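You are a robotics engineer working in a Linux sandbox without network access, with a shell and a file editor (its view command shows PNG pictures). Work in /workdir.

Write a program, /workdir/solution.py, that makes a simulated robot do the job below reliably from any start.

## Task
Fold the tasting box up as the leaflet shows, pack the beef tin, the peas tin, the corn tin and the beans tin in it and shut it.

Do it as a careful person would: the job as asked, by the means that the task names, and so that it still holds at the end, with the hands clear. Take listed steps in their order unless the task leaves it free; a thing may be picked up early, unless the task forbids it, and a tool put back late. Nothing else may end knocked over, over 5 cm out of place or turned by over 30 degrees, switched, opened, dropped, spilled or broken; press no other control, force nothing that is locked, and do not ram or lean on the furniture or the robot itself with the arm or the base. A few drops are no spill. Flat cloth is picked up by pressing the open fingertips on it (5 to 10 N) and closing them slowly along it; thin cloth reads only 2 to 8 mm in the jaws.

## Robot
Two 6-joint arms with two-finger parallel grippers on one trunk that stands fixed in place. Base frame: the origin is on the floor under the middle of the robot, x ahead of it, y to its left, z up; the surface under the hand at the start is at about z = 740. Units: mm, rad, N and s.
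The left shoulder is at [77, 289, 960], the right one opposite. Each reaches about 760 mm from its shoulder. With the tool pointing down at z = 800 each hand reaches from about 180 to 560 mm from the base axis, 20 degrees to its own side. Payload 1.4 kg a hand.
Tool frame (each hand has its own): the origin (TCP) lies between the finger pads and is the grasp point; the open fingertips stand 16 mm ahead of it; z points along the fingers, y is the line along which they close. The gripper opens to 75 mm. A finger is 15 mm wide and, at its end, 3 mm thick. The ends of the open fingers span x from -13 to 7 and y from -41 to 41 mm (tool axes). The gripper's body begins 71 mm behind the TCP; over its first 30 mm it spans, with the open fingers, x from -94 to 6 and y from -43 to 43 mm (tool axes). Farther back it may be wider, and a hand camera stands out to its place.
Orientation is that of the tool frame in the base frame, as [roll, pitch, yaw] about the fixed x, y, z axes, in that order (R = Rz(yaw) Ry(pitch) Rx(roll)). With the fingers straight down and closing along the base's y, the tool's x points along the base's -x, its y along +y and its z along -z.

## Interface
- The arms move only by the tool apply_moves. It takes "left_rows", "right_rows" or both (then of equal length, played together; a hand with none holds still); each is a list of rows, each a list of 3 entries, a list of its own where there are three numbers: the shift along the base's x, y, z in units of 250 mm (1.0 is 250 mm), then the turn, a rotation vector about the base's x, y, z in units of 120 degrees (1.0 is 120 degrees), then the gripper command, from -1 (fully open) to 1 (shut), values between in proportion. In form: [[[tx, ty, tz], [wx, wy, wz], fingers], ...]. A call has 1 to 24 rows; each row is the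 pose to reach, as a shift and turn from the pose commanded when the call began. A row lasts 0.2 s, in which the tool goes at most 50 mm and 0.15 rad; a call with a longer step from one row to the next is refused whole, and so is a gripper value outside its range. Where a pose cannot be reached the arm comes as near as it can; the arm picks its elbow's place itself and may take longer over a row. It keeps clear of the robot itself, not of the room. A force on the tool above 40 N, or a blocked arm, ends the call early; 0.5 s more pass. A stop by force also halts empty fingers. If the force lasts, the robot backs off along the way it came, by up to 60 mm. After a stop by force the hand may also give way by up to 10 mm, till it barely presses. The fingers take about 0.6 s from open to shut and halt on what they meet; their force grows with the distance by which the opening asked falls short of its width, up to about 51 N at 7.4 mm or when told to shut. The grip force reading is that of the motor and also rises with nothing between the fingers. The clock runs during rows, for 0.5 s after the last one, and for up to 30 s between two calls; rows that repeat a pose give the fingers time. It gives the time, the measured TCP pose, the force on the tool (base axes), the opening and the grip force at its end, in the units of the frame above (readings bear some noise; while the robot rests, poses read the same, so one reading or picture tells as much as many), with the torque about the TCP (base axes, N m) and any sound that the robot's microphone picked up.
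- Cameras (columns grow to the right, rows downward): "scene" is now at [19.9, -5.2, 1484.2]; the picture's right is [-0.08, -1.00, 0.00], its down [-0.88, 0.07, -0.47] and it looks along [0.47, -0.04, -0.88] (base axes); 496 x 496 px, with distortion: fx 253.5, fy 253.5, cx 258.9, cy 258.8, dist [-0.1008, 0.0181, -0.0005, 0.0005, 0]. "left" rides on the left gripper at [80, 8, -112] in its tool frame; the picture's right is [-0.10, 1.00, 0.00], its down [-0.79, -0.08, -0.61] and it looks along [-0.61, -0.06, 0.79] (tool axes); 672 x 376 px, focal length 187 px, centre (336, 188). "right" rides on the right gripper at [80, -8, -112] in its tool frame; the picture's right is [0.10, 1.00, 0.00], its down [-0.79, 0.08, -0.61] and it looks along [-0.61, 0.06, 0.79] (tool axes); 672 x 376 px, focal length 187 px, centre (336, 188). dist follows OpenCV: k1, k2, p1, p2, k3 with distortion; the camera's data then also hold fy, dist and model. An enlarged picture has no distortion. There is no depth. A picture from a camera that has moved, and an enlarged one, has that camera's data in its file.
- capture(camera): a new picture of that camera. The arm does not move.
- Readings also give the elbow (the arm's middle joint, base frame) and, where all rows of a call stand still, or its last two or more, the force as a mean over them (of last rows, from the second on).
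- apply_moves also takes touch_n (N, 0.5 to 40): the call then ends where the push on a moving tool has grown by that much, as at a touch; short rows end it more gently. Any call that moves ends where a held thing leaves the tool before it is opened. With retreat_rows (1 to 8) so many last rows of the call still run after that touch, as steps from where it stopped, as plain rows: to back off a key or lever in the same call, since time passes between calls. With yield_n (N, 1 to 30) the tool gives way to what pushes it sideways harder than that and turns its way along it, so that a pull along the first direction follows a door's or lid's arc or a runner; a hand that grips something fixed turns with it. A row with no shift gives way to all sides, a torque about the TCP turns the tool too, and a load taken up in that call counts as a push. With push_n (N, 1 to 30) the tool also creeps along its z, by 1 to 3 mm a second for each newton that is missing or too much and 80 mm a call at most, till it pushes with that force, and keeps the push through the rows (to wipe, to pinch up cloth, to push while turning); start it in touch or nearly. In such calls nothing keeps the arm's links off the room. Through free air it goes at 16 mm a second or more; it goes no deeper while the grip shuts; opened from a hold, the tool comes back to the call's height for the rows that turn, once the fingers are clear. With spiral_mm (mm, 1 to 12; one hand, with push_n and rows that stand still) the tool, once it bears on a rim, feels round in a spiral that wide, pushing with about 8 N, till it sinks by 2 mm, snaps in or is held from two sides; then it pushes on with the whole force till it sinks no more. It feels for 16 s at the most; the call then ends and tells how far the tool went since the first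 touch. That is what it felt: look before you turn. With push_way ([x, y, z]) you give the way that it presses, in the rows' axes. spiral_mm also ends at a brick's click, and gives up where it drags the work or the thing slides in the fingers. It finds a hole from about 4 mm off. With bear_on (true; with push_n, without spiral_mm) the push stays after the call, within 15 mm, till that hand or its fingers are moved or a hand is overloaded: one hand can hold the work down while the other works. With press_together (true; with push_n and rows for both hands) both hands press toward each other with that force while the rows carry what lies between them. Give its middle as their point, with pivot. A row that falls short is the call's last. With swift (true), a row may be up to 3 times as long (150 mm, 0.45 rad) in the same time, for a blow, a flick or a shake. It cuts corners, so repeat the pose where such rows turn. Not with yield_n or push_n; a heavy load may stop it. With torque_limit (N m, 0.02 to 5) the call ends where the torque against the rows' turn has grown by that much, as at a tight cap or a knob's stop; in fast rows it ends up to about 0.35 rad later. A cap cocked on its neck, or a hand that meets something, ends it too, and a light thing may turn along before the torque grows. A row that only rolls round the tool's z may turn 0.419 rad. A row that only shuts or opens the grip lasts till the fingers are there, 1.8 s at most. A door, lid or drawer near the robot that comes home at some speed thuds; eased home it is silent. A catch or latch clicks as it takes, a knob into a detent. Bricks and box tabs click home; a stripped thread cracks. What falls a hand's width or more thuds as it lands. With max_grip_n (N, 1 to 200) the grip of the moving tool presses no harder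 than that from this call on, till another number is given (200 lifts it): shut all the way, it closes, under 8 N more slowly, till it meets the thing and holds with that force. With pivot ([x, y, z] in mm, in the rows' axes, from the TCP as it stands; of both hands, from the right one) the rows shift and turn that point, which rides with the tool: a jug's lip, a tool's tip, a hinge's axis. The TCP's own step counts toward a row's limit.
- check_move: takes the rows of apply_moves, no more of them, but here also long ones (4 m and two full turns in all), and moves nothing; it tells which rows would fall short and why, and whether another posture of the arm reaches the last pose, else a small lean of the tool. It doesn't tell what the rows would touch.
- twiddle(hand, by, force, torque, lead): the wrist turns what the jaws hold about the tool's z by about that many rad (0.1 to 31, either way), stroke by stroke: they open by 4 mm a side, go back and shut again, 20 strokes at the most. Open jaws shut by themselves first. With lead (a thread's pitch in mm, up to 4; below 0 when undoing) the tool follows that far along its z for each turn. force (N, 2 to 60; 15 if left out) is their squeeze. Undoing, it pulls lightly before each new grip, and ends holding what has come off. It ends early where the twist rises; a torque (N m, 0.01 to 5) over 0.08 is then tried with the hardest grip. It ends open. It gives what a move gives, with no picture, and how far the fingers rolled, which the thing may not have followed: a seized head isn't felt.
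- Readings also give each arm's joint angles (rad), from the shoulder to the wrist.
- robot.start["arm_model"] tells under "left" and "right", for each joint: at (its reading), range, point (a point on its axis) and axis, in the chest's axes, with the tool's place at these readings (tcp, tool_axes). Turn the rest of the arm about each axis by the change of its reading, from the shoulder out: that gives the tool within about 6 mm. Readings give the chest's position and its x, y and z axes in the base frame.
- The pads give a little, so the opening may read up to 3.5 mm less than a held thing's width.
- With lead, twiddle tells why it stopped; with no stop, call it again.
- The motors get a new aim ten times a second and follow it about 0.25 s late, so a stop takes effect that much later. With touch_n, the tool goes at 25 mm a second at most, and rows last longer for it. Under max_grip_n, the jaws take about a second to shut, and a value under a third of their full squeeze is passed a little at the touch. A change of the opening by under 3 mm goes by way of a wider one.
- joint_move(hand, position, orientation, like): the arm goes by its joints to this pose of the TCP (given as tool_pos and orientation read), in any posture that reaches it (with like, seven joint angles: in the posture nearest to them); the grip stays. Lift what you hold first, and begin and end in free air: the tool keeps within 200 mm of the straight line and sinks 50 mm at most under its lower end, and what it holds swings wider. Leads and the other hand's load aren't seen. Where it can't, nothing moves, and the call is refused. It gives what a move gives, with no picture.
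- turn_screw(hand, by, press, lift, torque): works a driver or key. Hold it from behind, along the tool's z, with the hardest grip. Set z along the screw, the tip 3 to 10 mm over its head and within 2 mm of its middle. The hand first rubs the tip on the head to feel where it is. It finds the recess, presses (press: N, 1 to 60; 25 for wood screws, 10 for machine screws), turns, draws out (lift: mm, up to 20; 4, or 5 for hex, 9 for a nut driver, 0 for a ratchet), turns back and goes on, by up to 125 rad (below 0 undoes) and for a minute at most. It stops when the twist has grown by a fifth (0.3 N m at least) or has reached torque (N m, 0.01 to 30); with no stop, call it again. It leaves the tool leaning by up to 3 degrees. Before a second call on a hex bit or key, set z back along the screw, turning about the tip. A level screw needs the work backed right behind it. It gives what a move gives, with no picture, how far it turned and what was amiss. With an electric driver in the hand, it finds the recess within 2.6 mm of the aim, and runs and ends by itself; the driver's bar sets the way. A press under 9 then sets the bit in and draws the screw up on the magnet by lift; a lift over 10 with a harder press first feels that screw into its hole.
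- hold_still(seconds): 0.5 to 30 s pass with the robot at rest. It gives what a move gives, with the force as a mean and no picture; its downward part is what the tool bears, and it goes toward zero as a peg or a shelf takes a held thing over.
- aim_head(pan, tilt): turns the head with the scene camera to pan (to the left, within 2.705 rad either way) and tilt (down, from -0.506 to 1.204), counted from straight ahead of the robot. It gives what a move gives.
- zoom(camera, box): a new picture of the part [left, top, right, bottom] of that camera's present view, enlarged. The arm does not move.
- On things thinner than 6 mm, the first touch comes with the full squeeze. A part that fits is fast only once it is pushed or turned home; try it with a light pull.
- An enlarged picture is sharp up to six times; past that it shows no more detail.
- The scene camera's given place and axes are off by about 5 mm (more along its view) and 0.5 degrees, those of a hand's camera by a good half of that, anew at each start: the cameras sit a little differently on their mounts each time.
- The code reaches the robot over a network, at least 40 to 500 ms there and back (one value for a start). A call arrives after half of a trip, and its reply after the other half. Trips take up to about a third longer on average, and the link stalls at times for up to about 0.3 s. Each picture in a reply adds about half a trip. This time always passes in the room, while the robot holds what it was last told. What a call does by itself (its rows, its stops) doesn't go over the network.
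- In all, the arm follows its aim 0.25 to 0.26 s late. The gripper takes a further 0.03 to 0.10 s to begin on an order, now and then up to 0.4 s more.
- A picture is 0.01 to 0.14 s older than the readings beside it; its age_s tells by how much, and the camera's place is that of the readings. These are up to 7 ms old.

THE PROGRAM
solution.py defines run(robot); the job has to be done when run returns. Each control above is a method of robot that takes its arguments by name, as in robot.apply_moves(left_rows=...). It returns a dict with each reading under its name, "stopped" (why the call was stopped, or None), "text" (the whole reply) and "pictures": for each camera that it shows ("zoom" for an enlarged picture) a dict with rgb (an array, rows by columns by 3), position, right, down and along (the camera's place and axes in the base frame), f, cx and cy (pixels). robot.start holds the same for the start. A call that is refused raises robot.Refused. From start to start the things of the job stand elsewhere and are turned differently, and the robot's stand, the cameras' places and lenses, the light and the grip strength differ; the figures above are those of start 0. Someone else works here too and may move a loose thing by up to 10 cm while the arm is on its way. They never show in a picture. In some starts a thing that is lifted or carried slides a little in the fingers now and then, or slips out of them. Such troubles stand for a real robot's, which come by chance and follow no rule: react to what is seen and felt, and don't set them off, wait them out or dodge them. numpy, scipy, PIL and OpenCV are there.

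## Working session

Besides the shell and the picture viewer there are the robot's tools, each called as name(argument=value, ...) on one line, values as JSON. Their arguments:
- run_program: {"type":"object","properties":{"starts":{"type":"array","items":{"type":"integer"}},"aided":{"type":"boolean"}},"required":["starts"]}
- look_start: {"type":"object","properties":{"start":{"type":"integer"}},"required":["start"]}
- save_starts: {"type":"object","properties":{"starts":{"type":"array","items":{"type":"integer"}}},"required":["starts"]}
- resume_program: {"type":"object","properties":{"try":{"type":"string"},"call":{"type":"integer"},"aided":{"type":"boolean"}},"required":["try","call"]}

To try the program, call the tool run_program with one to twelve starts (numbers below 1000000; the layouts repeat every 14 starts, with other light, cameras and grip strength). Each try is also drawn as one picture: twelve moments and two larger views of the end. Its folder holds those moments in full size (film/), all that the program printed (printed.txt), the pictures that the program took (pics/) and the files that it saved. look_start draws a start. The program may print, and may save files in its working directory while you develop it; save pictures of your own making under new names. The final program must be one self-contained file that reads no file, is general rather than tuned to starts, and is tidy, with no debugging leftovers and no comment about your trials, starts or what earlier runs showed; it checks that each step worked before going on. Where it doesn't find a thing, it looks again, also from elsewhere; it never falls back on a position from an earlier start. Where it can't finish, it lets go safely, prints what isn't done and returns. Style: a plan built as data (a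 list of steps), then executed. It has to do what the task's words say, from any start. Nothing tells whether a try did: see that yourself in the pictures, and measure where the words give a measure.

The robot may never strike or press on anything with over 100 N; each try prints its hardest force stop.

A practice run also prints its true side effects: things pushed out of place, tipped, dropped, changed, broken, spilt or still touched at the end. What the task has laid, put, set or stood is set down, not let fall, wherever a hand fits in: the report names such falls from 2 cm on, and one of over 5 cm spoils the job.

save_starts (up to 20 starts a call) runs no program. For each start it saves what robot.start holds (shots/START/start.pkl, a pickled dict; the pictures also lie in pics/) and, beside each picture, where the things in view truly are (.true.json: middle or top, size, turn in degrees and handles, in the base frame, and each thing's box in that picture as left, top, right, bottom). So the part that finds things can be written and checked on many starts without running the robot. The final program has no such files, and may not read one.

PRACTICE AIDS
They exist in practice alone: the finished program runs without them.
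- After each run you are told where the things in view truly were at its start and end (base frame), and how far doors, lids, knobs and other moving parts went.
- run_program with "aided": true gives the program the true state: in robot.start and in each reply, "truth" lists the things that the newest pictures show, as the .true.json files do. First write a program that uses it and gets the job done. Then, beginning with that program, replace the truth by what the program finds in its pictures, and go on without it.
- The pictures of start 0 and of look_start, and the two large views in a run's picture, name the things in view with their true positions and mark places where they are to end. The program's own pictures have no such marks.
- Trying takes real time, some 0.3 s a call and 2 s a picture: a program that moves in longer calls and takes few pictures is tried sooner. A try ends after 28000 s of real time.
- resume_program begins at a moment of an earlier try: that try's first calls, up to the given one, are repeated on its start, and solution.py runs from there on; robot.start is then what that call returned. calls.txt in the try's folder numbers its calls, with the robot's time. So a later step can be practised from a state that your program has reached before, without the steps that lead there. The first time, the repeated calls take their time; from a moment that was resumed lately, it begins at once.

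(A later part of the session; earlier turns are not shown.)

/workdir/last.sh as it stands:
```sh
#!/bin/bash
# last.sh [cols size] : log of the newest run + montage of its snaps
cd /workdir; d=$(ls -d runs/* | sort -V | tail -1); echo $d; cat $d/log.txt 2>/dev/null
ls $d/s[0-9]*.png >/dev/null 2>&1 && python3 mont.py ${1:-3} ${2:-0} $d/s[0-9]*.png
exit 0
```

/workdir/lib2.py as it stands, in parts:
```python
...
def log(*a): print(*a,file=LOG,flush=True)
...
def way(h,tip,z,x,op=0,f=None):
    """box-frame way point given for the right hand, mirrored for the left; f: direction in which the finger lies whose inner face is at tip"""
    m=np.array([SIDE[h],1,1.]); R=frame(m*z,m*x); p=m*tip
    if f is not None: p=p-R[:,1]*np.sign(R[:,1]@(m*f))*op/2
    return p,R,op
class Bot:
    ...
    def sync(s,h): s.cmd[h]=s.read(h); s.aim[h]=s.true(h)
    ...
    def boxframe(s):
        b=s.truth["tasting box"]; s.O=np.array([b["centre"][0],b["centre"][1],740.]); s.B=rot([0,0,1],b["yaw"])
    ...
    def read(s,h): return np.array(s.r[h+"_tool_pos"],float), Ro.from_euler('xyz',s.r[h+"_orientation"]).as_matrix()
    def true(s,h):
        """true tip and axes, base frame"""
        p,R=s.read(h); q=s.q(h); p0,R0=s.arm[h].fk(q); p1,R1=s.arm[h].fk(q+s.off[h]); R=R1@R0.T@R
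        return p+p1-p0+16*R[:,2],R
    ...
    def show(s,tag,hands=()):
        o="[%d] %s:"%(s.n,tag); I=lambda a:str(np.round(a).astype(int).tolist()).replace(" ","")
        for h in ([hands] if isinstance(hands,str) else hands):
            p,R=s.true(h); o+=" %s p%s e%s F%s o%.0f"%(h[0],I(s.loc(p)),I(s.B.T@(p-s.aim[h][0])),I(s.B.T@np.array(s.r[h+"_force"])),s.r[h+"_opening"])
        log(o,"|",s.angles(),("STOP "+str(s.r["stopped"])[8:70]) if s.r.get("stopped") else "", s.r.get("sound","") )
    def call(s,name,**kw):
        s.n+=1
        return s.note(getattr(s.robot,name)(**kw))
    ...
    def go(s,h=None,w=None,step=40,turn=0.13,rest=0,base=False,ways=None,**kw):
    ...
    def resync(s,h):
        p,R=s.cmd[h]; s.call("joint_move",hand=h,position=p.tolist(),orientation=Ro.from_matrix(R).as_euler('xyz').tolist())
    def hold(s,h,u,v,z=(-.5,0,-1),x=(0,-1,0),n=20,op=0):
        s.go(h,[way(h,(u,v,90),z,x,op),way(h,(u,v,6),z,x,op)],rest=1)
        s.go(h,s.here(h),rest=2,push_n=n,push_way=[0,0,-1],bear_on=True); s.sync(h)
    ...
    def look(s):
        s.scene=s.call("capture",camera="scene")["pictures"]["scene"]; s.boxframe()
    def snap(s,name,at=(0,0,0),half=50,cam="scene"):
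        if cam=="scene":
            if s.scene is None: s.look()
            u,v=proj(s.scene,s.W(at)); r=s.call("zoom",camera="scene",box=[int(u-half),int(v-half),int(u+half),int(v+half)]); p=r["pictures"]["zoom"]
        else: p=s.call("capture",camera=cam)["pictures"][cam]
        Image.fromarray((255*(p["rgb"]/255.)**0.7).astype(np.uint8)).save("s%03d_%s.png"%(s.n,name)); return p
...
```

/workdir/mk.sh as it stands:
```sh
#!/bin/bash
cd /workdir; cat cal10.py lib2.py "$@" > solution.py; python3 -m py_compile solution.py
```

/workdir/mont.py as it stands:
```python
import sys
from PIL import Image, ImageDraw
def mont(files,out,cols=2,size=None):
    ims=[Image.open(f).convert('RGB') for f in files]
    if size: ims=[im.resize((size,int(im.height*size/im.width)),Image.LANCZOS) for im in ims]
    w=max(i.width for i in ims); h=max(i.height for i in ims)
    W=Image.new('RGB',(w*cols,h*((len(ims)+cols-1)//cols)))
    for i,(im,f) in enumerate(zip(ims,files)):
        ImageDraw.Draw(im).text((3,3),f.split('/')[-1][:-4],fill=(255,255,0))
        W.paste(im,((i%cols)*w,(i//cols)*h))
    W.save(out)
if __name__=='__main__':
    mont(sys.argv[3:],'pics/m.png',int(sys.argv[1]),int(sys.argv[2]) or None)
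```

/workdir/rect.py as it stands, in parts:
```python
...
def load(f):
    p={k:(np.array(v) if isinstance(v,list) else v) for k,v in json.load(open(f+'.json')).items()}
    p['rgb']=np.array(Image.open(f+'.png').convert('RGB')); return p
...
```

View /workdir/pics/leaf.png

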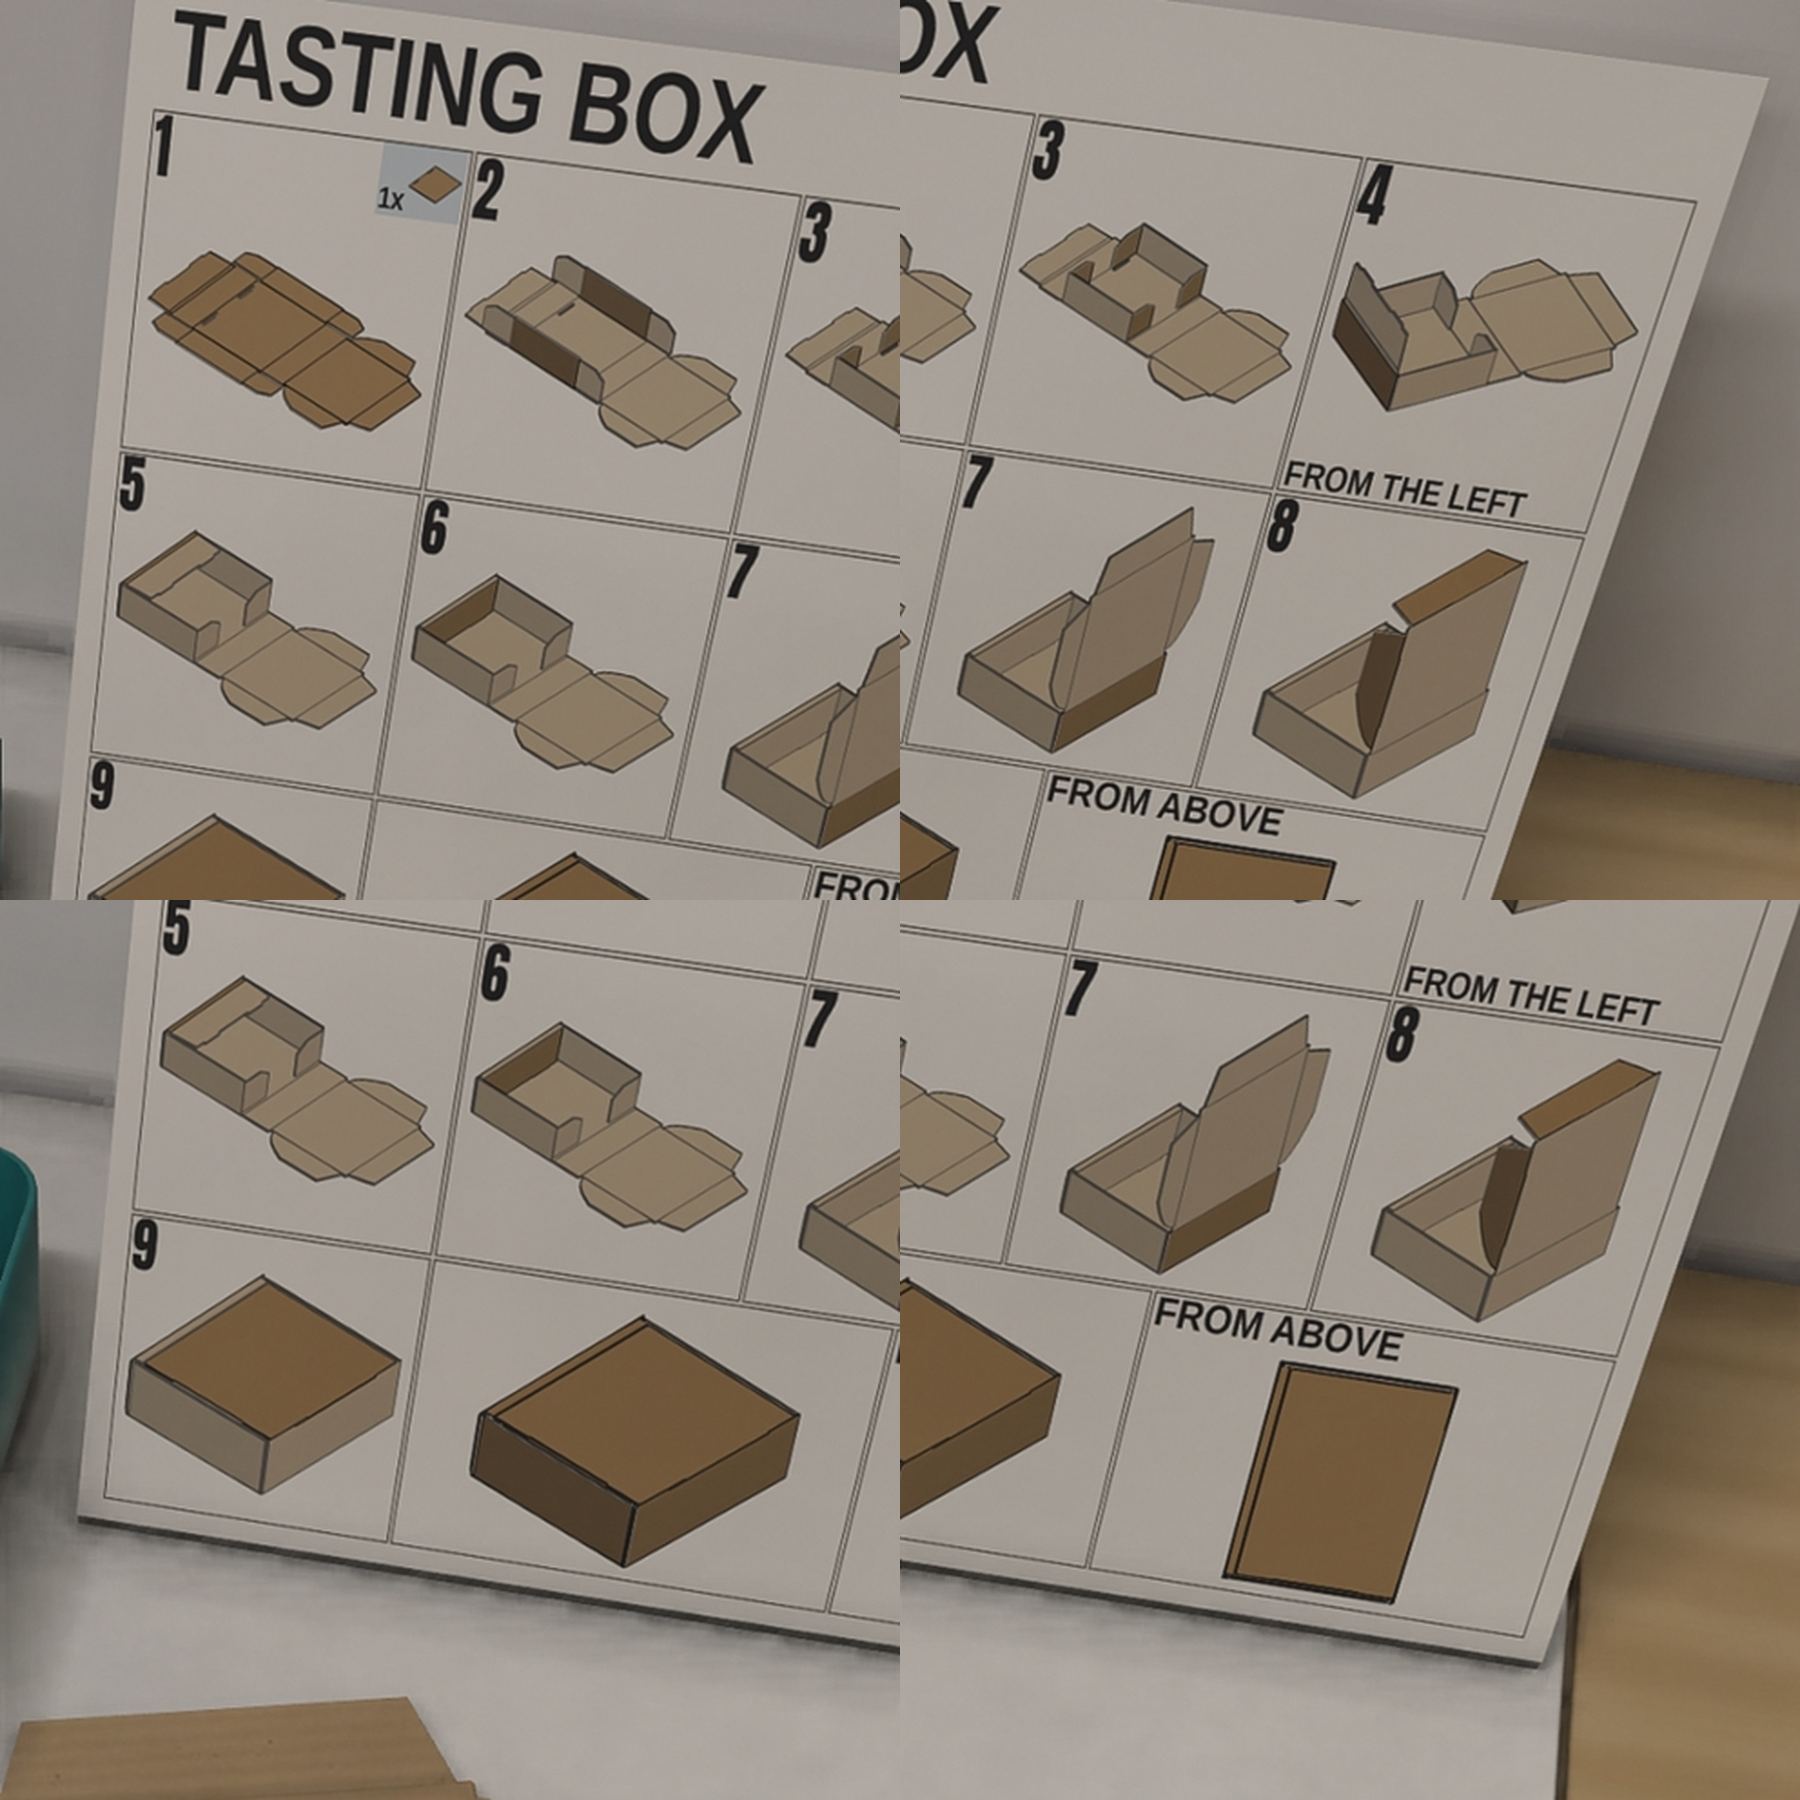

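```bash
cd /workdir; ls runs; ls runs/021_start10 runs/022_start10; tail -30 runs/021_start10/log.txt; ls shots/10 shots/10/pics; python3 -c "
import json,glob
for f in glob.glob('shots/10/pics/*scene*.true.json'):
    for t in json.load(open(f)) if isinstance(json.load(open(f)),list) else json.load(open(f)).get('things',[]): print(str(t)[:260])
" | head -30
```

```text
003_start2
004_start2
005_start10
006_start10
007_start10
008_start10
009_start10
010_start10
011_start10
012_start10
013_start10
014_start10
015_start10
016_start10
016_start5
017_start10
018_start10
019_start10
020_start10
021_start10
022_start10
runs/021_start10:
calls.txt
film
film.png
log.txt
pics
printed.txt
s099_ears.png
s139_front.png
s140_c.png
solution.py

runs/022_start10:
calls.txt
film
film.png
log.txt
pics
printed.txt
solution.py
[113] off: r p[16,-147,42] e[1,-2,-2] F[-3,1,-1] o75 | LBE=78 LFE=79 LS=60 RBE=68 RFE=81 RS=61 box[4 9 1] y-87 t0  
[115] push: r p[19,-123,5] e[4,-26,-2] F[2,-10,5] o75 | LBE=77 LFE=79 LS=60 RBE=68 RFE=81 RS=61 box[4 9 1] y-87 t0  
[116] up: r p[17,-106,49] e[2,-7,-5] F[-1,2,-2] o75 | LBE=77 LFE=79 LS=60 RBE=68 RFE=81 RS=61 box[ 4 10  1] y-87 t0  
[118] off: r p[16,-147,42] e[1,-2,-2] F[-4,0,-1] o75 | LBE=77 LFE=79 LS=60 RBE=68 RFE=81 RS=61 box[ 4 10  1] y-87 t0  
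[120] push: r p[19,-123,5] e[4,-26,-2] F[2,-10,6] o75 | LBE=77 LFE=79 LS=60 RBE=68 RFE=81 RS=61 box[ 5 10  1] y-87 t0  
[121] up: r p[15,-103,49] e[0,-4,-5] F[0,0,-2] o75 | LBE=77 LFE=79 LS=60 RBE=68 RFE=81 RS=61 box[ 5 10  1] y-87 t0  
[123] off: r p[16,-147,42] e[1,-2,-2] F[-3,2,-1] o75 | LBE=77 LFE=79 LS=60 RBE=68 RFE=81 RS=61 box[ 5 10  1] y-87 t0  
[124] th60: r p[14,-79,75] e[-1,-4,0] F[3,-3,1] o75 | LBE=77 LFE=79 LS=60 RBE=68 RFE=81 RS=61 box[ 5 10  1] y-87 t0  
[125] th90: r p[15,-80,75] e[0,-42,-10] F[3,-2,1] o75 | LBE=77 LFE=79 LS=60 RBE=68 RFE=81 RS=61 box[ 5 10  1] y-87 t0  
   TEXT 126 
[126] th100: r p[15,-80,75] e[0,-55,-9] F[3,-3,0] o75 | LBE=77 LFE=79 LS=60 RBE=68 RFE=81 RS=61 box[ 5 10  1] y-87 t0  
   TEXT 127 
[128] off: r p[7,-112,135] e[-8,3,-4] F[-1,1,-1] o75 | LBE=77 LFE=79 LS=60 RBE=68 RFE=81 RS=61 box[ 5 10  1] y-87 t0  
[129] low: r p[15,-166,73] e[0,-1,20] F[0,0,1] o10 | LBE=77 LFE=79 LS=60 RBE=68 RFE=81 RS=61 box[ 5 10  1] y-87 t0  
[130] roll: r p[12,-124,86] e[-3,0,17] F[3,-2,0] o10 | LBE=77 LFE=79 LS=60 RBE=68 RFE=81 RS=61 box[ 5 10  1] y-87 t0  
[131] roll: r p[14,-83,97] e[-1,-3,18] F[4,-3,0] o10 | LBE=77 LFE=79 LS=60 RBE=68 RFE=81 RS=61 box[ 5 10  1] y-87 t0  
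[132] roll: r p[15,-83,97] e[0,-28,18] F[4,-2,0] o10 | LBE=77 LFE=79 LS=60 RBE=68 RFE=81 RS=61 box[ 5 10  1] y-87 t0  
[133] roll: r p[15,-83,97] e[0,-43,20] F[3,-2,0] o10 | LBE=77 LFE=79 LS=60 RBE=68 RFE=81 RS=61 box[ 5 10  1] y-87 t0  
   TEXT 134 
[134] roll: r p[15,-83,97] e[0,-53,26] F[3,-2,-1] o10 | LBE=77 LFE=79 LS=60 RBE=68 RFE=81 RS=61 box[ 5 10  1] y-87 t0  
   TEXT 135 
[135] roll: r p[15,-83,97] e[0,-63,36] F[3,-3,-1] o10 | LBE=77 LFE=79 LS=60 RBE=68 RFE=81 RS=61 box[ 5 10  1] y-87 t0  
   TEXT 136 
[136] roll: r p[16,-85,85] e[1,-66,36] F[0,0,2] o10 | LBE=77 LFE=79 LS=60 RBE=68 RFE=81 RS=61 box[ 5 10  1] y-87 t0  
   TEXT 137 
[137] roll: r p[17,-91,71] e[2,-64,37] F[1,0,1] o10 | LBE=77 LFE=79 LS=60 RBE=68 RFE=81 RS=61 box[ 5 10  1] y-87 t0  
   TEXT 138 
[138] roll: r p[16,-104,59] e[1,-64,35] F[0,1,1] o10 | LBE=77 LFE=79 LS=60 RBE=68 RFE=81 RS=61 box[ 5 10  1] y-87 t0  
   TEXT 142 
[142] off: | LBE=77 LFE=79 LS=60 RBE=68 RFE=81 RS=61 box[0 0 1] y-87 t0  
shots/10:
pics
start.pkl

shots/10/pics:
000_left.json
000_left.png
000_left.true.json
000_right.json
000_right.png
000_right.true.json
000_scene.json
000_scene.png
000_scene.true.json
{'name': 'tasting box', 'centre': [403.0, 40.0, 741.0], 'size': [173.0, 148.0, 3.0], 'yaw': -86.0, 'tilt': 0, 'foot_top_z': [740.0, 743.0], 'box': [218, 220, 279, 267]}
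{'name': 'beef tin', 'centre': [214.0, 257.0, 750.0], 'size': [66.0, 52.0, 20.0], 'yaw': 88.0, 'tilt': 0, 'foot_top_z': [740.0, 760.0], 'box': [150, 294, 178, 313]}
{'name': 'tasting box inside', 'top': [405.0, 40.0, 743.0], 'size': [146.0, 111.0], 'yaw': -86.0}
{'name': 'peas tin', 'centre': [488.0, 292.0, 750.0], 'size': [66.0, 52.0, 20.0], 'yaw': 14.0, 'tilt': 0, 'foot_top_z': [740.0, 760.0], 'box': [158, 207, 175, 228]}
{'name': 'corn tin', 'centre': [229.0, -272.0, 750.0], 'size': [66.0, 52.0, 20.0], 'yaw': -59.0, 'tilt': 0, 'foot_top_z': [740.0, 760.0], 'box': [346, 286, 378, 315]}
{'name': 'beans tin', 'centre': [345.0, -193.0, 750.0], 'size': [66.0, 52.0, 20.0], 'yaw': -159.0, 'tilt': 0, 'foot_top_z': [740.0, 760.0], 'box': [316, 247, 343, 274]}
{'name': 'tasting box right front ear', 'centre': [311.0, -77.0, 741.0], 'handles': [[288.0, -74.0, 741.0]], 'moves': 'turns', 'axis': [-0.07, 1.0, 0.0], 'pivot': [340.0, -75.0, 741.0], 'now': -0.0, 'shut_open': [90.0, 0.0], 'box': [280, 263, 296, 284]}
{'name': 'tasting box right side', 'centre': [410.0, -70.0, 741.0], 'moves': 'turns', 'axis': [-1.0, -0.07, 0.0], 'pivot': [409.0, -47.0, 741.0], 'now': 0.0, 'shut_open': [90.0, 0.0], 'box': [275, 219, 295, 264]}
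{'name': 'tasting box left front ear', 'centre': [296.0, 143.0, 741.0], 'handles': [[274.0, 132.0, 741.0]], 'moves': 'turns', 'axis': [-0.07, 1.0, 0.0], 'pivot': [325.0, 146.0, 741.0], 'now': -0.0, 'shut_open': [90.0, 0.0], 'box': [201, 266, 217, 288]}
{'name': 'tasting box right back ear', 'centre': [507.0, -63.0, 741.0], 'handles': [[527.0, -58.0, 741.0]], 'moves': 'turns', 'axis': [0.07, -1.0, 0.0], 'pivot': [481.0, -66.0, 741.0], 'now': 0.0, 'shut_open': [90.0, 0.0], 'box': [274, 205, 290, 220]}
{'name': 'tasting box left side', 'centre': [396.0, 150.0, 741.0], 'moves': 'turns', 'axis': [1.0, 0.07, 0.0], 'pivot': [397.0, 126.0, 741.0], 'now': 0.0, 'shut_open': [90.0, 0.0], 'box': [201, 223, 218, 267]}
{'name': 'tasting box front wall', 'centre': [306.0, 33.0, 741.0], 'moves': 'turns', 'axis': [-0.07, 1.0, 0.0], 'pivot': [329.0, 35.0, 741.0], 'now': -0.0, 'shut_open': [90.0, 0.0], 'box': [218, 265, 281, 284]}
{'name': 'tasting box wall top', 'centre': [279.0, 31.0, 741.0], 'moves': 'turns', 'axis': [-0.07, 1.0, 0.0], 'pivot': [282.0, 32.0, 741.0], 'now': -0.0, 'shut_open': [90.0, 0.0], 'box': [219, 280, 280, 286]}
{'name': 'tasting box inner wall', 'centre': [252.0, 30.0, 741.0], 'handles': [[237.0, 29.0, 741.0]], 'moves': 'turns', 'axis': [-0.07, 1.0, 0.0], 'pivot': [276.0, 31.0, 741.0], 'now': 0.0, 'shut_open': [90.0, 0.0], 'box': [219, 283, 280, 303]}
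{'name': 'tasting box back wall', 'centre': [501.0, 46.0, 741.0], 'moves': 'turns', 'axis': [0.07, -1.0, 0.0], 'pivot': [477.0, 45.0, 741.0], 'now': -0.0, 'shut_open': [90.0, 0.0], 'box': [218, 207, 275, 223]}
{'name': 'tasting box left back ear', 'centre': [493.0, 156.0, 741.0], 'handles': [[513.0, 148.0, 741.0]], 'moves': 'turns', 'axis': [0.07, -1.0, 0.0], 'pivot': [466.0, 155.0, 741.0], 'now': 0.0, 'shut_open': [90.0, 0.0], 'box': [203, 209, 217, 224]}
```

View /workdir/runs/021_start10/film.png

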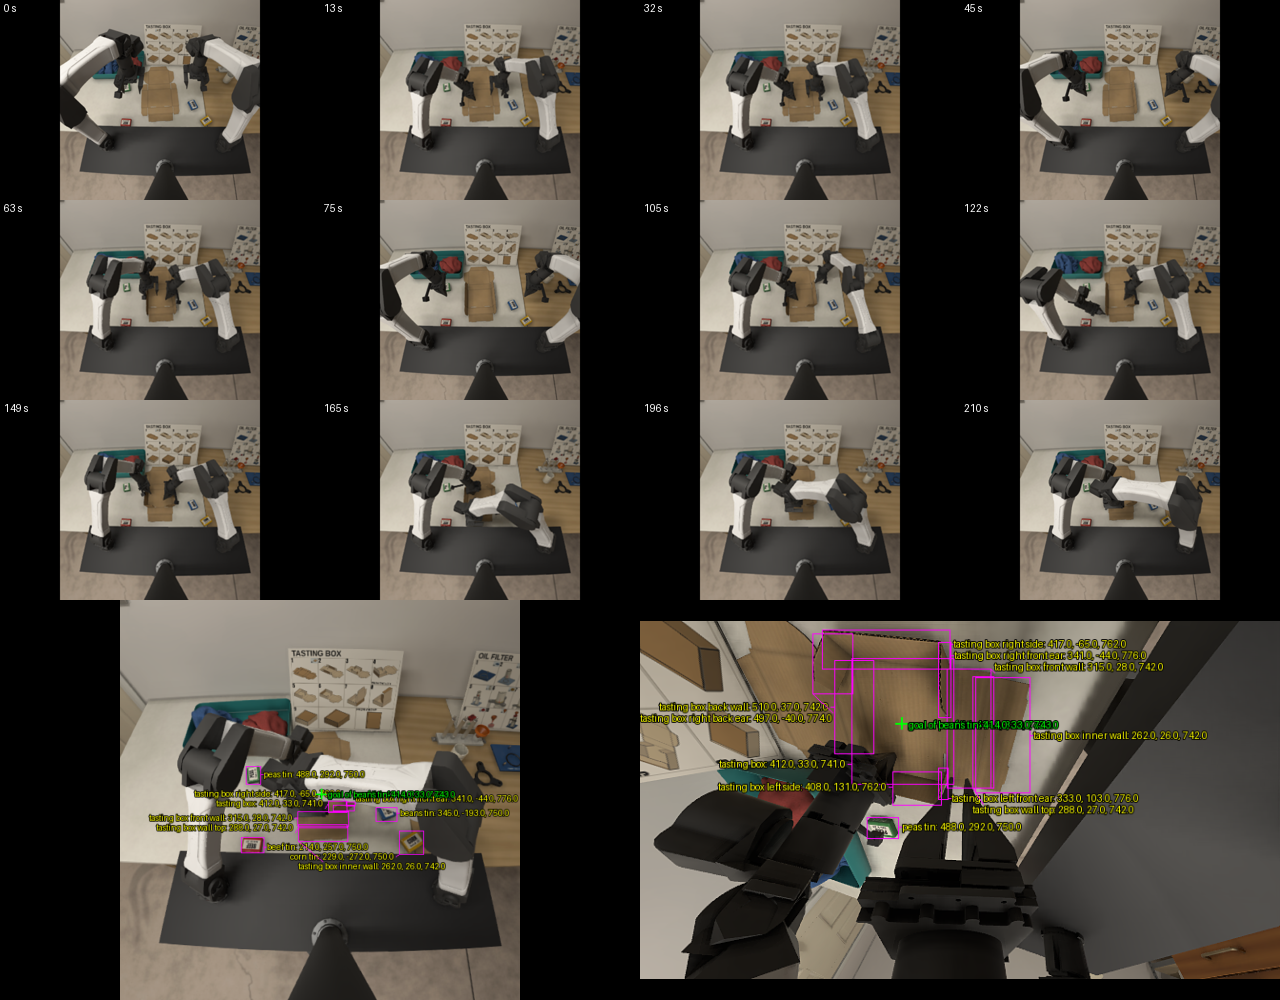

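```bash
cd /workdir; head -75 runs/021_start10/log.txt | cut -c1-200; tail -5 runs/021_start10/calls.txt | cut -c1-200
```

```text
[2] start: |  box[0 0 1] y-86 t0  
[7] push: r p[93,-4,3] e[34,-4,-4] F[12,-3,5] o75 |  box[2 0 1] y-86 t0  
time: 10.8
left_tool_pos: [381.8, 73.9, 758.3]
left_orientation: [-2.602, -0.025, -3.082]
left_force: [0.0, 8.4, 21.5]
left_still pressing with: 20
left_torque: [0.1, -0.12, 0.04]
left_opening: 0.0
left_gripper_force: 42.1
left_joint angles: [0.363, 0.744, 0.0, 1.873, 0.305, 1.073, 0.485]
left_elbow: [244.5, 227.3, 1155.4]
right_tool_pos: [406.4, -57.7, 760.9]
right_orientation: [3.005, 0.002, -3.019]
right_force: [-2.5, -12.5, 4.6]
right_torque: [-0.27, -0.06, 0.04]
right_opening: 75.2
right_gripper_force: 0.1
right_joint angles: [0.52, 0.908, 0.0, 1.412, 0.768, 1.445, 0.401]
right_elbow: [258.4, -188.7, 1121.4]
right joints allow a turn about the tool's z of: [1.571, -2.618]
chest position: [-0.2, 0.3, 960.0]
chest axes: [[1.0, 0.0, 0.0003], [0.0, 1.0, 0.0001], [-0.0003, -0.0001, 1.0]]
head pan, tilt: [0.01, 1.14]
[8] up: r p[38,2,50] e[2,2,-3] F[1,-2,0] o75 |  box[3 0 1] y-86 t0  
[10] off: r p[109,1,42] e[2,1,-2] F[0,-2,-1] o75 |  box[3 0 1] y-86 t0  
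[12] push: r p[93,-3,3] e[34,-3,-4] F[12,-2,5] o75 |  box[3 0 1] y-86 t0  
[13] up: r p[36,2,51] e[1,2,-2] F[0,-2,0] o75 |  box[3 0 1] y-86 t0  
[15] off: r p[109,-1,42] e[2,-1,-2] F[0,0,-2] o75 |  box[4 0 1] y-86 t0  
[17] push: r p[94,-4,3] e[35,-4,-4] F[12,-3,4] o75 |  box[4 0 1] y-86 t0  
[18] up: r p[38,4,50] e[3,4,-3] F[1,-2,0] o75 | RS=2 box[4 0 1] y-86 t0  
[20] off: r p[109,-1,42] e[2,-1,-3] F[-1,6,-2] o75 | RS=2 box[4 0 1] y-86 t0  
[22] push: r p[95,-3,3] e[36,-3,-4] F[13,-3,5] o75 | RS=2 box[5 0 1] y-86 t0  
[23] up: r p[65,-2,45] e[30,-2,-8] F[6,1,0] o75 | RS=72 box[5 0 1] y-86 t0  
[25] off: | RS=39 box[5 0 1] y-86 t0  
[28] fold: r p[70,-4,22] e[15,-4,-6] F[8,-3,3] o0 | RBE=-1 RFE=-1 RS=135 box[5 0 1] y-86 t0  
[29] off: | RBE=-1 RFE=-1 RS=68 box[5 0 1] y-86 t0  
[38] push: l p[-95,-4,1] e[-36,-4,-6] F[-12,-2,5] o75 |  box[-2 -1  1] y-86 t0  
[39] up: l p[-37,3,48] e[-2,3,-5] F[0,-1,-1] o75 | LS=4 box[-2 -1  1] y-86 t0  
[41] off: l p[-109,-1,42] e[-2,-1,-2] F[1,4,-1] o75 | LS=4 box[-3 -1  1] y-86 t0  
[43] push: l p[-95,-3,1] e[-36,-3,-6] F[-14,-2,4] o75 | LS=4 box[-3 -1  1] y-86 t0  
[44] up: l p[-60,-2,46] e[-25,-2,-7] F[-2,1,0] o75 | LS=80 box[-3 -1  1] y-86 t0  
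[46] off: | LS=41 box[-3 -1  1] y-86 t0  
[49] fold: l p[-70,-5,21] e[-15,-5,-7] F[-8,-3,2] o0 | LBE=-1 LFE=-1 LS=135 box[-4 -1  1] y-86 t0  
[50] off: | LBE=-1 LFE=-1 LS=69 box[-4 -1  1] y-86 t0  
[54] sides done: | LBE=-1 LFE=-1 LS=68 RBE=-1 RFE=-1 RS=68 box[0 0 1] y-86 t0  
[57] ear0: r p[115,-123,10] e[2,-7,0] F[0,-2,1] o0 | RBE=-1 RFE=-1 RS=68 box[2 0 1] y-86 t0  
[58] ear40: r p[70,-108,21] e[1,-3,-2] F[2,-1,-1] o0 | RBE=-1 RFE=39 RS=73 box[2 0 1] y-86 t0  
[59] ear: r p[61,-99,26] e[1,-4,-1] F[2,-3,1] o0 | RBE=-1 RFE=57 RS=76 box[2 0 1] y-86 t0  
[61] off: | RBE=-1 RFE=26 RS=68 box[2 0 1] y-86 t0  
[63] ear0: r p[96,-128,18] e[3,-7,0] F[1,-1,1] o0 | RBE=-1 RFE=26 RS=68 box[3 0 1] y-86 t0  
[64] ear40: r p[51,-87,31] e[-5,1,2] F[1,-2,1] o0 | RBE=-1 RFE=82 RS=75 box[3 0 1] y-86 t0  
[65] ear: r p[73,-34,22] e[-1,0,0] F[1,-4,1] o0 | RBE=-1 RFE=158 RS=66 box[3 0 1] y-86 t0  
[67] off: | RBE=-1 RFE=81 RS=64 box[4 0 1] y-86 t0  
[68] ear0: r p[114,113,12] e[1,-3,2] F[0,-3,1] o0 | RBE=-1 RFE=81 RS=64 box[4 0 1] y-86 t0  
[69] ear40: r p[70,102,20] e[3,-1,-4] F[0,9,-2] o0 | RBE=48 RFE=81 RS=70 box[4 0 1] y-86 t0  
[70] ear: r p[71,33,22] e[0,-2,-1] F[-1,5,-1] o0 | RBE=152 RFE=81 RS=63 box[4 0 1] y-86 t0  
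[72] off: | RBE=78 RFE=81 RS=60 box[5 0 1] y-86 t0  
[79] ear0: l p[-114,-124,12] e[-1,-8,2] F[0,-1,1] o0 | LBE=-1 LFE=-1 LS=68 box[-3 -1  1] y-86 t0  
[80] ear40: l p[-70,-108,22] e[-1,-3,-1] F[-1,-2,-3] o0 | LBE=-1 LFE=43 LS=70 box[-3 -1  1] y-86 t0  
[81] ear: l p[-62,-99,28] e[-2,-5,1] F[-2,-3,1] o0 | LBE=-1 LFE=58 LS=73 box[-3 -1  1] y-86 t0  
[83] off: | LBE=-1 LFE=27 LS=68 box[-4 -1  1] y-86 t0  
[85] ear0: l p[-97,-130,16] e[-4,-9,-2] F[0,0,1] o0 | LBE=-1 LFE=27 LS=68 box[-4 -1  1] y-86 t0  
[86] ear40: l p[-48,-86,31] e[9,3,3] F[0,-3,1] o0 | LBE=-1 LFE=83 LS=75 box[-4 -1  1] y-86 t0  
[87] ear: l p[-73,-34,23] e[1,0,1] F[-1,-4,2] o0 | LBE=-1 LFE=154 LS=66 box[-5 -1  1] y-86 t0  
[89] off: | LBE=-1 LFE=79 LS=64 box[-5 -1  1] y-86 t0  
[90] ear0: l p[-116,118,23] e[-3,2,13] F[-3,-3,18] o0 | LBE=-1 LFE=79 LS=64 box[-6 -1  1] y-86 t0  
[91] ear40: l p[-70,107,21] e[-3,5,-4] F[0,3,0] o0 | LBE=47 LFE=79 LS=71 box[-7  0  1] y-89 t0  
[92] ear: l p[-71,33,22] e[0,-2,-1] F[1,3,-1] o0 | LBE=151 LFE=79 LS=64 box[-7  0  1] y-89 t0  
[94] off: | LBE=78 LFE=79 LS=60 box[-7  0  1] y-89 t0  
[100] ears done: | LBE=78 LFE=79 LS=60 RBE=68 RFE=81 RS=61 box[0 0 1] y-89 t0  
[105] push: r p[22,-126,4] e[7,-29,-3] F[3,-10,5] o75 | LBE=78 LFE=79 LS=60 RBE=68 RFE=81 RS=61 box[3 7 1] y-88 t0  
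[106] up: r p[15,-103,51] e[0,-4,-3] F[-1,0,-2] o75 | LBE=78 LFE=79 LS=60 RBE=68 RFE=81 RS=61 box[3 8 1] y-88 t0  
[108] off: r p[17,-147,42] e[2,-2,-2] F[0,0,-2] o75 | LBE=78 LFE=79 LS=60 RBE=68 RFE=81 RS=61 box[3 8 1] y-88 t0  
[110] push: r p[19,-125,5] e[4,-28,-3] F[2,-10,5] o75 | LBE=78 LFE=79 LS=60 RBE=68 RFE=81 RS=61 box[4 8 1] y-88 t0  
138 208.0 s apply_moves
139 208.0 s zoom
140 208.4 s capture
141 208.8 s capture
142 210.0 s apply_moves
```

```bash
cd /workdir
python3 - <<'E'
s=open('lib2.py').read()
s=s.replace('''        p,R=s.cmd[h]; s.call("joint_move",hand=h,position=p.tolist(),orientation=Ro.from_matrix(R).as_euler('xyz').tolist())''','''        p,R=s.cmd[h]
        try: s.call("joint_move",hand=h,position=p.tolist(),orientation=Ro.from_matrix(R).as_euler('xyz').tolist())
        except s.robot.Refused as e: log("   resync refused",str(e)[:80]); a=s.aim[h]; s.sync(h); s.go(h,(*a,s.op[h]),base=True,rest=1)''')
open('lib2.py','w').write(s)
E
cat > e6.py <<'E'
def run(robot):
    b=Bot(robot); b.look(); h="right"; g="left"; b.only=["FW","WT","IW"]
    r=b.call("check_move",right_rows=[[[0,.5,0],[0,0,0],0],[[0,1.2,0],[0,0,0],0],[[0,1.8,0],[0,0,0],0]]); log({k:v for k,v in r.items() if k!="truth"})
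    b.hold(g,40,20); b.boxframe()
    for tilt,depth in ((20,45),(26,45),(14,45),(20,30),(26,30)):
        T=lambda r,w,t=tilt:way(h,(15,-171.5-r,w),(0,np.tan(np.radians(t)),-1),(1,0,0),75,(0,-1,0))
        log("tilt",tilt,"depth",depth)
        b.go(h,[T(12,60),T(10,10)]); b.go(h,[T(9,8),T(9,-2)],step=8)
        b.go(h,T(-depth,-2),step=6,push_n=4,push_way=[0,0,-1]); b.show("push",h)
        for w in (8,14,20,26,32,38,44,52):
            dv=97.5-np.sqrt(97.5**2-w*w)
            b.go(h,T(-depth-dv*1.5,w),step=6); R=b.B.T@b.true(h)[1]; b.show("w%d t%.0f"%(w,np.degrees(np.arctan2(R[1,2],-R[2,2]))),h)
            if w>10 and b.truth["front wall"]["now"]<1: break
        else: break
        b.go(h,T(10,45)); b.resync(h); b.show("off",h); b.boxframe()
E
./mk.sh st.py e6.py
```

```text
(no output)
```

resume_program(try="021_start10", call=100, aided=true)

```text
start 10: the program ran to its end; ended at 175 s after 15 calls; force stops 0; side effects: tasting box is still touched; tasting box left back ear is still touched; picture: runs/023_start10/film.png
truly, at the start (base frame, mm): tasting box middle [403.0, 40.0, 741.0], turned -86.0 degrees; beef tin middle [214.0, 257.0, 750.0], turned 88.0 degrees; tasting box inside top [405.0, 40.0, 743.0], turned -86.0 degrees; peas tin middle [488.0, 292.0, 750.0], turned 14.0 degrees; corn tin middle [229.0, -272.0, 750.0], turned -59.0 degrees; beans tin middle [345.0, -193.0, 750.0], turned -159.0 degrees; tasting box right front ear middle [311.0, -77.0, 741.0], turned to -0.0 degrees (shut 90.0, open 0.0); tasting box right side middle [410.0, -70.0, 741.0], turned to 0.0 degrees (shut 90.0, open 0.0); tasting box left front ear middle [296.0, 143.0, 741.0], turned to -0.0 degrees (shut 90.0, open 0.0); tasting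 box right back ear middle [507.0, -63.0, 741.0], turned to 0.0 degrees (shut 90.0, open 0.0); tasting box left side middle [396.0, 150.0, 741.0], turned to 0.0 degrees (shut 90.0, open 0.0); tasting box front wall middle [306.0, 33.0, 741.0], turned to -0.0 degrees (shut 90.0, open 0.0); tasting box wall top middle [279.0, 31.0, 741.0], turned to -0.0 degrees (shut 90.0, open 0.0); tasting box inner wall middle [252.0, 30.0, 741.0], turned to 0.0 degrees (shut 90.0, open 0.0); tasting box back wall middle [501.0, 46.0, 741.0], turned to -0.0 degrees (shut 90.0, open 0.0); tasting box left back ear middle [493.0, 156.0, 741.0], turned to 0.0 degrees (shut 90.0, open 0.0)
truly, at the end (base frame, mm): tasting box middle [411.0, 33.0, 741.0], turned -86.0 degrees; beef tin middle [214.0, 257.0, 750.0], turned 88.0 degrees; tasting box inside top [413.0, 33.0, 743.0], turned -86.0 degrees; peas tin middle [488.0, 292.0, 750.0], turned 14.0 degrees; corn tin middle [229.0, -272.0, 750.0], turned -59.0 degrees; beans tin middle [345.0, -193.0, 750.0], turned -159.0 degrees; tasting box left side middle [406.0, 121.0, 765.0], turned to 85.9 degrees (shut 90.0, open 0.0); tasting box inner wall middle [274.0, 24.0, 768.0], turned to 9.7 degrees (shut 90.0, open 0.0); tasting box left back ear middle [500.0, 113.0, 766.0], turned to 32.2 degrees (shut 90.0, open 0.0); tasting box wall top middle [288.0, 25.0, 745.0], turned to 48.5 degrees (shut 90.0, open 0.0); tasting box right front ear middle [341.0, -44.0, 776.0], turned to 80.5 degrees (shut 90.0, open 0.0); tasting box front wall middle [314.0, 27.0, 742.0], turned to 1.2 degrees (shut 90.0, open 0.0); tasting box back wall middle [509.0, 39.0, 741.0], turned to 0.2 degrees (shut 90.0, open 0.0); tasting box left front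 ear middle [331.0, 88.0, 767.0], turned to 78.7 degrees (shut 90.0, open 0.0); tasting box right back ear middle [496.0, -38.0, 774.0], turned to 68.3 degrees (shut 90.0, open 0.0); tasting box right side middle [417.0, -65.0, 762.0], turned to 61.0 degrees (shut 90.0, open 0.0)
truly, parts that move: tasting box right front ear turns from 90 (shut) to 0 (open) degrees: -0 at the start, -1.3 to 157.8 on the way, 80.5 at the end; tasting box right side turns from 90 (shut) to 0 (open) degrees: 0 at the start, 0 to 135.1 on the way, 61 at the end; tasting box left front ear turns from 90 (shut) to 0 (open) degrees: -0 at the start, -1.3 to 154.5 on the way, 78.7 at the end; tasting box right back ear turns from 90 (shut) to 0 (open) degrees: 0 at the start, -1.3 to 152.1 on the way, 68.3 at the end; tasting box left side turns from 90 (shut) to 0 (open) degrees: 0 at the start, 0 to 135.3 on the way, 85.9 at the end; tasting box front wall turns from 90 (shut) to 0 (open) degrees: -0 at the start, -0 to 8.5 on the way, 1.2 at the end; tasting box wall top turns from 90 (shut) to 0 (open) degrees: -0 at the start, -0.1 to 52.2 on the way, 48.5 at the end; tasting box inner wall turns from 90 (shut) to 0 (open) degrees: 0 at the start, -0.1 to 14.9 on the way, 9.7 at the end
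```

```bash
cd /workdir; ./last.sh
```

```text
runs/023_start10
{'stopped': None, 'text': "right hand would fall short: row 3 (row 3: the arm can't take that pose from this posture; short by 47.0 mm and 0.0 rad; no clear posture reaches the last pose from here; it does with the tool turned by [0.262, 0.0, 0.0] rad about the base axes)", 'right hand would fall short': "row 3 (row 3: the arm can't take that pose from this posture; short by 47.0 mm and 0.0 rad; no clear posture reaches the last pose from here; it does with the tool turned by [0.262, 0.0, 0.0] rad about the base axes)", 'pictures': {}}
tilt 20 depth 45
[7] push: r p[25,-127,8] e[10,-35,-3] F[3,-13,7] o75 |  box[3 6 1] y-87 t0  
[8] w8 t12: r p[27,-125,12] e[12,-34,-9] F[1,-8,-3] o75 | FW=1 box[4 8 1] y-87 t0  
[9] w14 t12: r p[27,-124,17] e[12,-34,-9] F[1,-9,-2] o75 | FW=3 IW=1 WT=2 box[4 8 1] y-87 t0  
[10] w20 t12: r p[27,-123,24] e[12,-35,-9] F[1,-9,-2] o75 | FW=4 IW=4 WT=4 box[4 8 1] y-87 t0  
[11] w26 t12: r p[27,-121,30] e[12,-35,-9] F[0,-10,-2] o75 | FW=5 IW=7 WT=7 box[5 8 1] y-87 t0  
[12] w32 t12: r p[27,-118,37] e[12,-35,-8] F[0,-10,0] o75 | FW=6 IW=10 WT=10 box[5 9 1] y-86 t0  
[13] w38 t12: r p[28,-114,43] e[13,-35,-8] F[0,-10,0] o75 | FW=7 IW=13 WT=14 box[5 9 1] y-86 t0  
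[14] w44 t12: r p[28,-110,49] e[13,-35,-8] F[1,-9,2] o75 | FW=8 IW=14 WT=19 box[5 9 1] y-86 t0  
[15] w52 t15: r p[27,-93,61] e[12,-24,-4] F[0,-4,1] o75 | FW=2 IW=15 WT=52 box[5 9 1] y-86 t0  
```

```bash
cd /workdir
cat > e7.py <<'E'
def front_lift(b):
    h="right"; g="left"; b.hold(g,35,-15); b.boxframe(); depth=45
    T=lambda r,w,t=20:way(h,(15,-171.5-r,w),(0,np.tan(np.radians(t)),-1),(1,0,0),75,(0,-1,0))
    b.go(h,[T(12,90),T(10,10)]); b.go(h,[T(9,8),T(9,-2)],step=8)
    b.go(h,T(-depth,-2),step=6,push_n=4,push_way=[0,0,-1]); b.show("push",h)
    b.go(h,[T(-depth-1.5*(97.5-np.sqrt(97.5**2-w*w)),w) for w in (8,14,20,26,32,38,44,52)],step=5); b.show("lift",h)
    b.go(h,[T(-10,50),T(25,45)]); b.resync(h); b.show("off",h); b.boxframe()
def run(robot):
    b=Bot(robot); b.look(); h="right"; g="left"
    front_lift(b)
    tn=lambda a:np.tan(np.radians(a))
    I=lambda v,w,t,op=0,lean=25:way(h,(20,v,w),(-tn(lean),tn(t),-1),(1,0,0),op,(0,1,0))
    b.go(h,[I(-190,40,25),I(-185,9,25)]); b.go(h,I(-160,9,25),step=10); b.show("under",h)
    for th in (20,45,70,90):
        b.go(h,I(-74-72*np.cos(np.radians(th)),1.5+72*np.sin(np.radians(th)),25),step=12); b.show("th%d"%th,h)
    for ph in (20,40,60,80,100):
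        v=-71+36*np.sin(np.radians(ph)); w=48+36*np.cos(np.radians(ph))
        b.go(h,I(v,w,15,v+80),step=8,rest=1); b.show("ph%d"%ph,h)
    b.snap("a",cam="left"); b.snap("b",cam="right")
    for ph in (115,130,145,160,175):
        v=-71+36*np.sin(np.radians(ph)); w=48+36*np.cos(np.radians(ph))
        b.go(h,I(v+2,w,8,v+2+76),step=6,rest=1); b.show("ph%d"%ph,h)
    b.snap("c",cam="left"); b.snap("d",cam="right")
E
./mk.sh st.py e7.py
```

```text
(no output)
```

resume_program(try="021_start10", call=100, aided=true)

```text
start 10: the program ran to its end; ended at 193 s after 30 calls; force stops 0; side effects: tasting box is still touched; picture: runs/024_start10/film.png
truly, at the start (base frame, mm): tasting box middle [403.0, 40.0, 741.0], turned -86.0 degrees; beef tin middle [214.0, 257.0, 750.0], turned 88.0 degrees; tasting box inside top [405.0, 40.0, 743.0], turned -86.0 degrees; peas tin middle [488.0, 292.0, 750.0], turned 14.0 degrees; corn tin middle [229.0, -272.0, 750.0], turned -59.0 degrees; beans tin middle [345.0, -193.0, 750.0], turned -159.0 degrees; tasting box right front ear middle [311.0, -77.0, 741.0], turned to -0.0 degrees (shut 90.0, open 0.0); tasting box right side middle [410.0, -70.0, 741.0], turned to 0.0 degrees (shut 90.0, open 0.0); tasting box left front ear middle [296.0, 143.0, 741.0], turned to -0.0 degrees (shut 90.0, open 0.0); tasting box right back ear middle [507.0, -63.0, 741.0], turned to 0.0 degrees (shut 90.0, open 0.0); tasting box left side middle [396.0, 150.0, 741.0], turned to 0.0 degrees (shut 90.0, open 0.0); tasting box front wall middle [306.0, 33.0, 741.0], turned to -0.0 degrees (shut 90.0, open 0.0); tasting box wall top middle [279.0, 31.0, 741.0], turned to -0.0 degrees (shut 90.0,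 open 0.0); tasting box inner wall middle [252.0, 30.0, 741.0], turned to 0.0 degrees (shut 90.0, open 0.0); tasting box back wall middle [501.0, 46.0, 741.0], turned to -0.0 degrees (shut 90.0, open 0.0); tasting box left back ear middle [493.0, 156.0, 741.0], turned to 0.0 degrees (shut 90.0, open 0.0)
truly, at the end (base frame, mm): tasting box middle [414.0, 27.0, 741.0], turned -86.0 degrees; beef tin middle [214.0, 257.0, 750.0], turned 88.0 degrees; tasting box inside top [416.0, 28.0, 743.0], turned -86.0 degrees; peas tin middle [488.0, 292.0, 750.0], turned 14.0 degrees; corn tin middle [229.0, -272.0, 750.0], turned -59.0 degrees; beans tin middle [345.0, -193.0, 750.0], turned -159.0 degrees; tasting box left side middle [407.0, 125.0, 762.0], turned to 61.2 degrees (shut 90.0, open 0.0); tasting box left front ear middle [333.0, 95.0, 776.0], turned to 78.6 degrees (shut 90.0, open 0.0); tasting box front wall middle [316.0, 21.0, 742.0], turned to 0.7 degrees (shut 90.0, open 0.0); tasting box right front ear middle [344.0, -50.0, 776.0], turned to 80.4 degrees (shut 90.0, open 0.0); tasting box left back ear middle [489.0, 109.0, 774.0], turned to 69.0 degrees (shut 90.0, open 0.0); tasting box wall top middle [290.0, 19.0, 742.0], turned to -0.5 degrees (shut 90.0, open 0.0); tasting box back wall middle [512.0, 34.0, 741.0], turned to 0.1 degrees (shut 90.0, open 0.0); tasting box inner wall middle [263.0, 17.0, 742.0], turned to -0.3 degrees (shut 90.0, open 0.0); tasting box right side middle [421.0, -70.0, 762.0], turned to 61.0 degrees (shut 90.0, open 0.0); tasting box right back ear middle [500.0, -43.0, 774.0], turned to 68.3 degrees (shut 90.0, open 0.0)
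truly, parts that move: tasting box right front ear turns from 90 (shut) to 0 (open) degrees: -0 at the start, -0 to 80.5 on the way, 80.4 at the end; tasting box right side turns from 90 (shut) to 0 (open) degrees: 0 at the start, 0 to 61 on the way, 61 at the end; tasting box left front ear turns from 90 (shut) to 0 (open) degrees: -0 at the start, -0 to 78.8 on the way, 78.6 at the end; tasting box right back ear turns from 90 (shut) to 0 (open) degrees: 0 at the start, 0 to 68.3 on the way, 68.3 at the end; tasting box left side turns from 90 (shut) to 0 (open) degrees: 0 at the start, 0 to 61.2 on the way, 61.2 at the end; tasting box front wall turns from 90 (shut) to 0 (open) degrees: -0 at the start, -0 to 0.7 on the way, 0.7 at the end; tasting box wall top turns from 90 (shut) to 0 (open) degrees: -0 at the start, -0.5 to -0 on the way, -0.5 at the end; tasting box inner wall turns from 90 (shut) to 0 (open) degrees: 0 at the start, -0.3 to 0 on the way, -0.3 at the end
```

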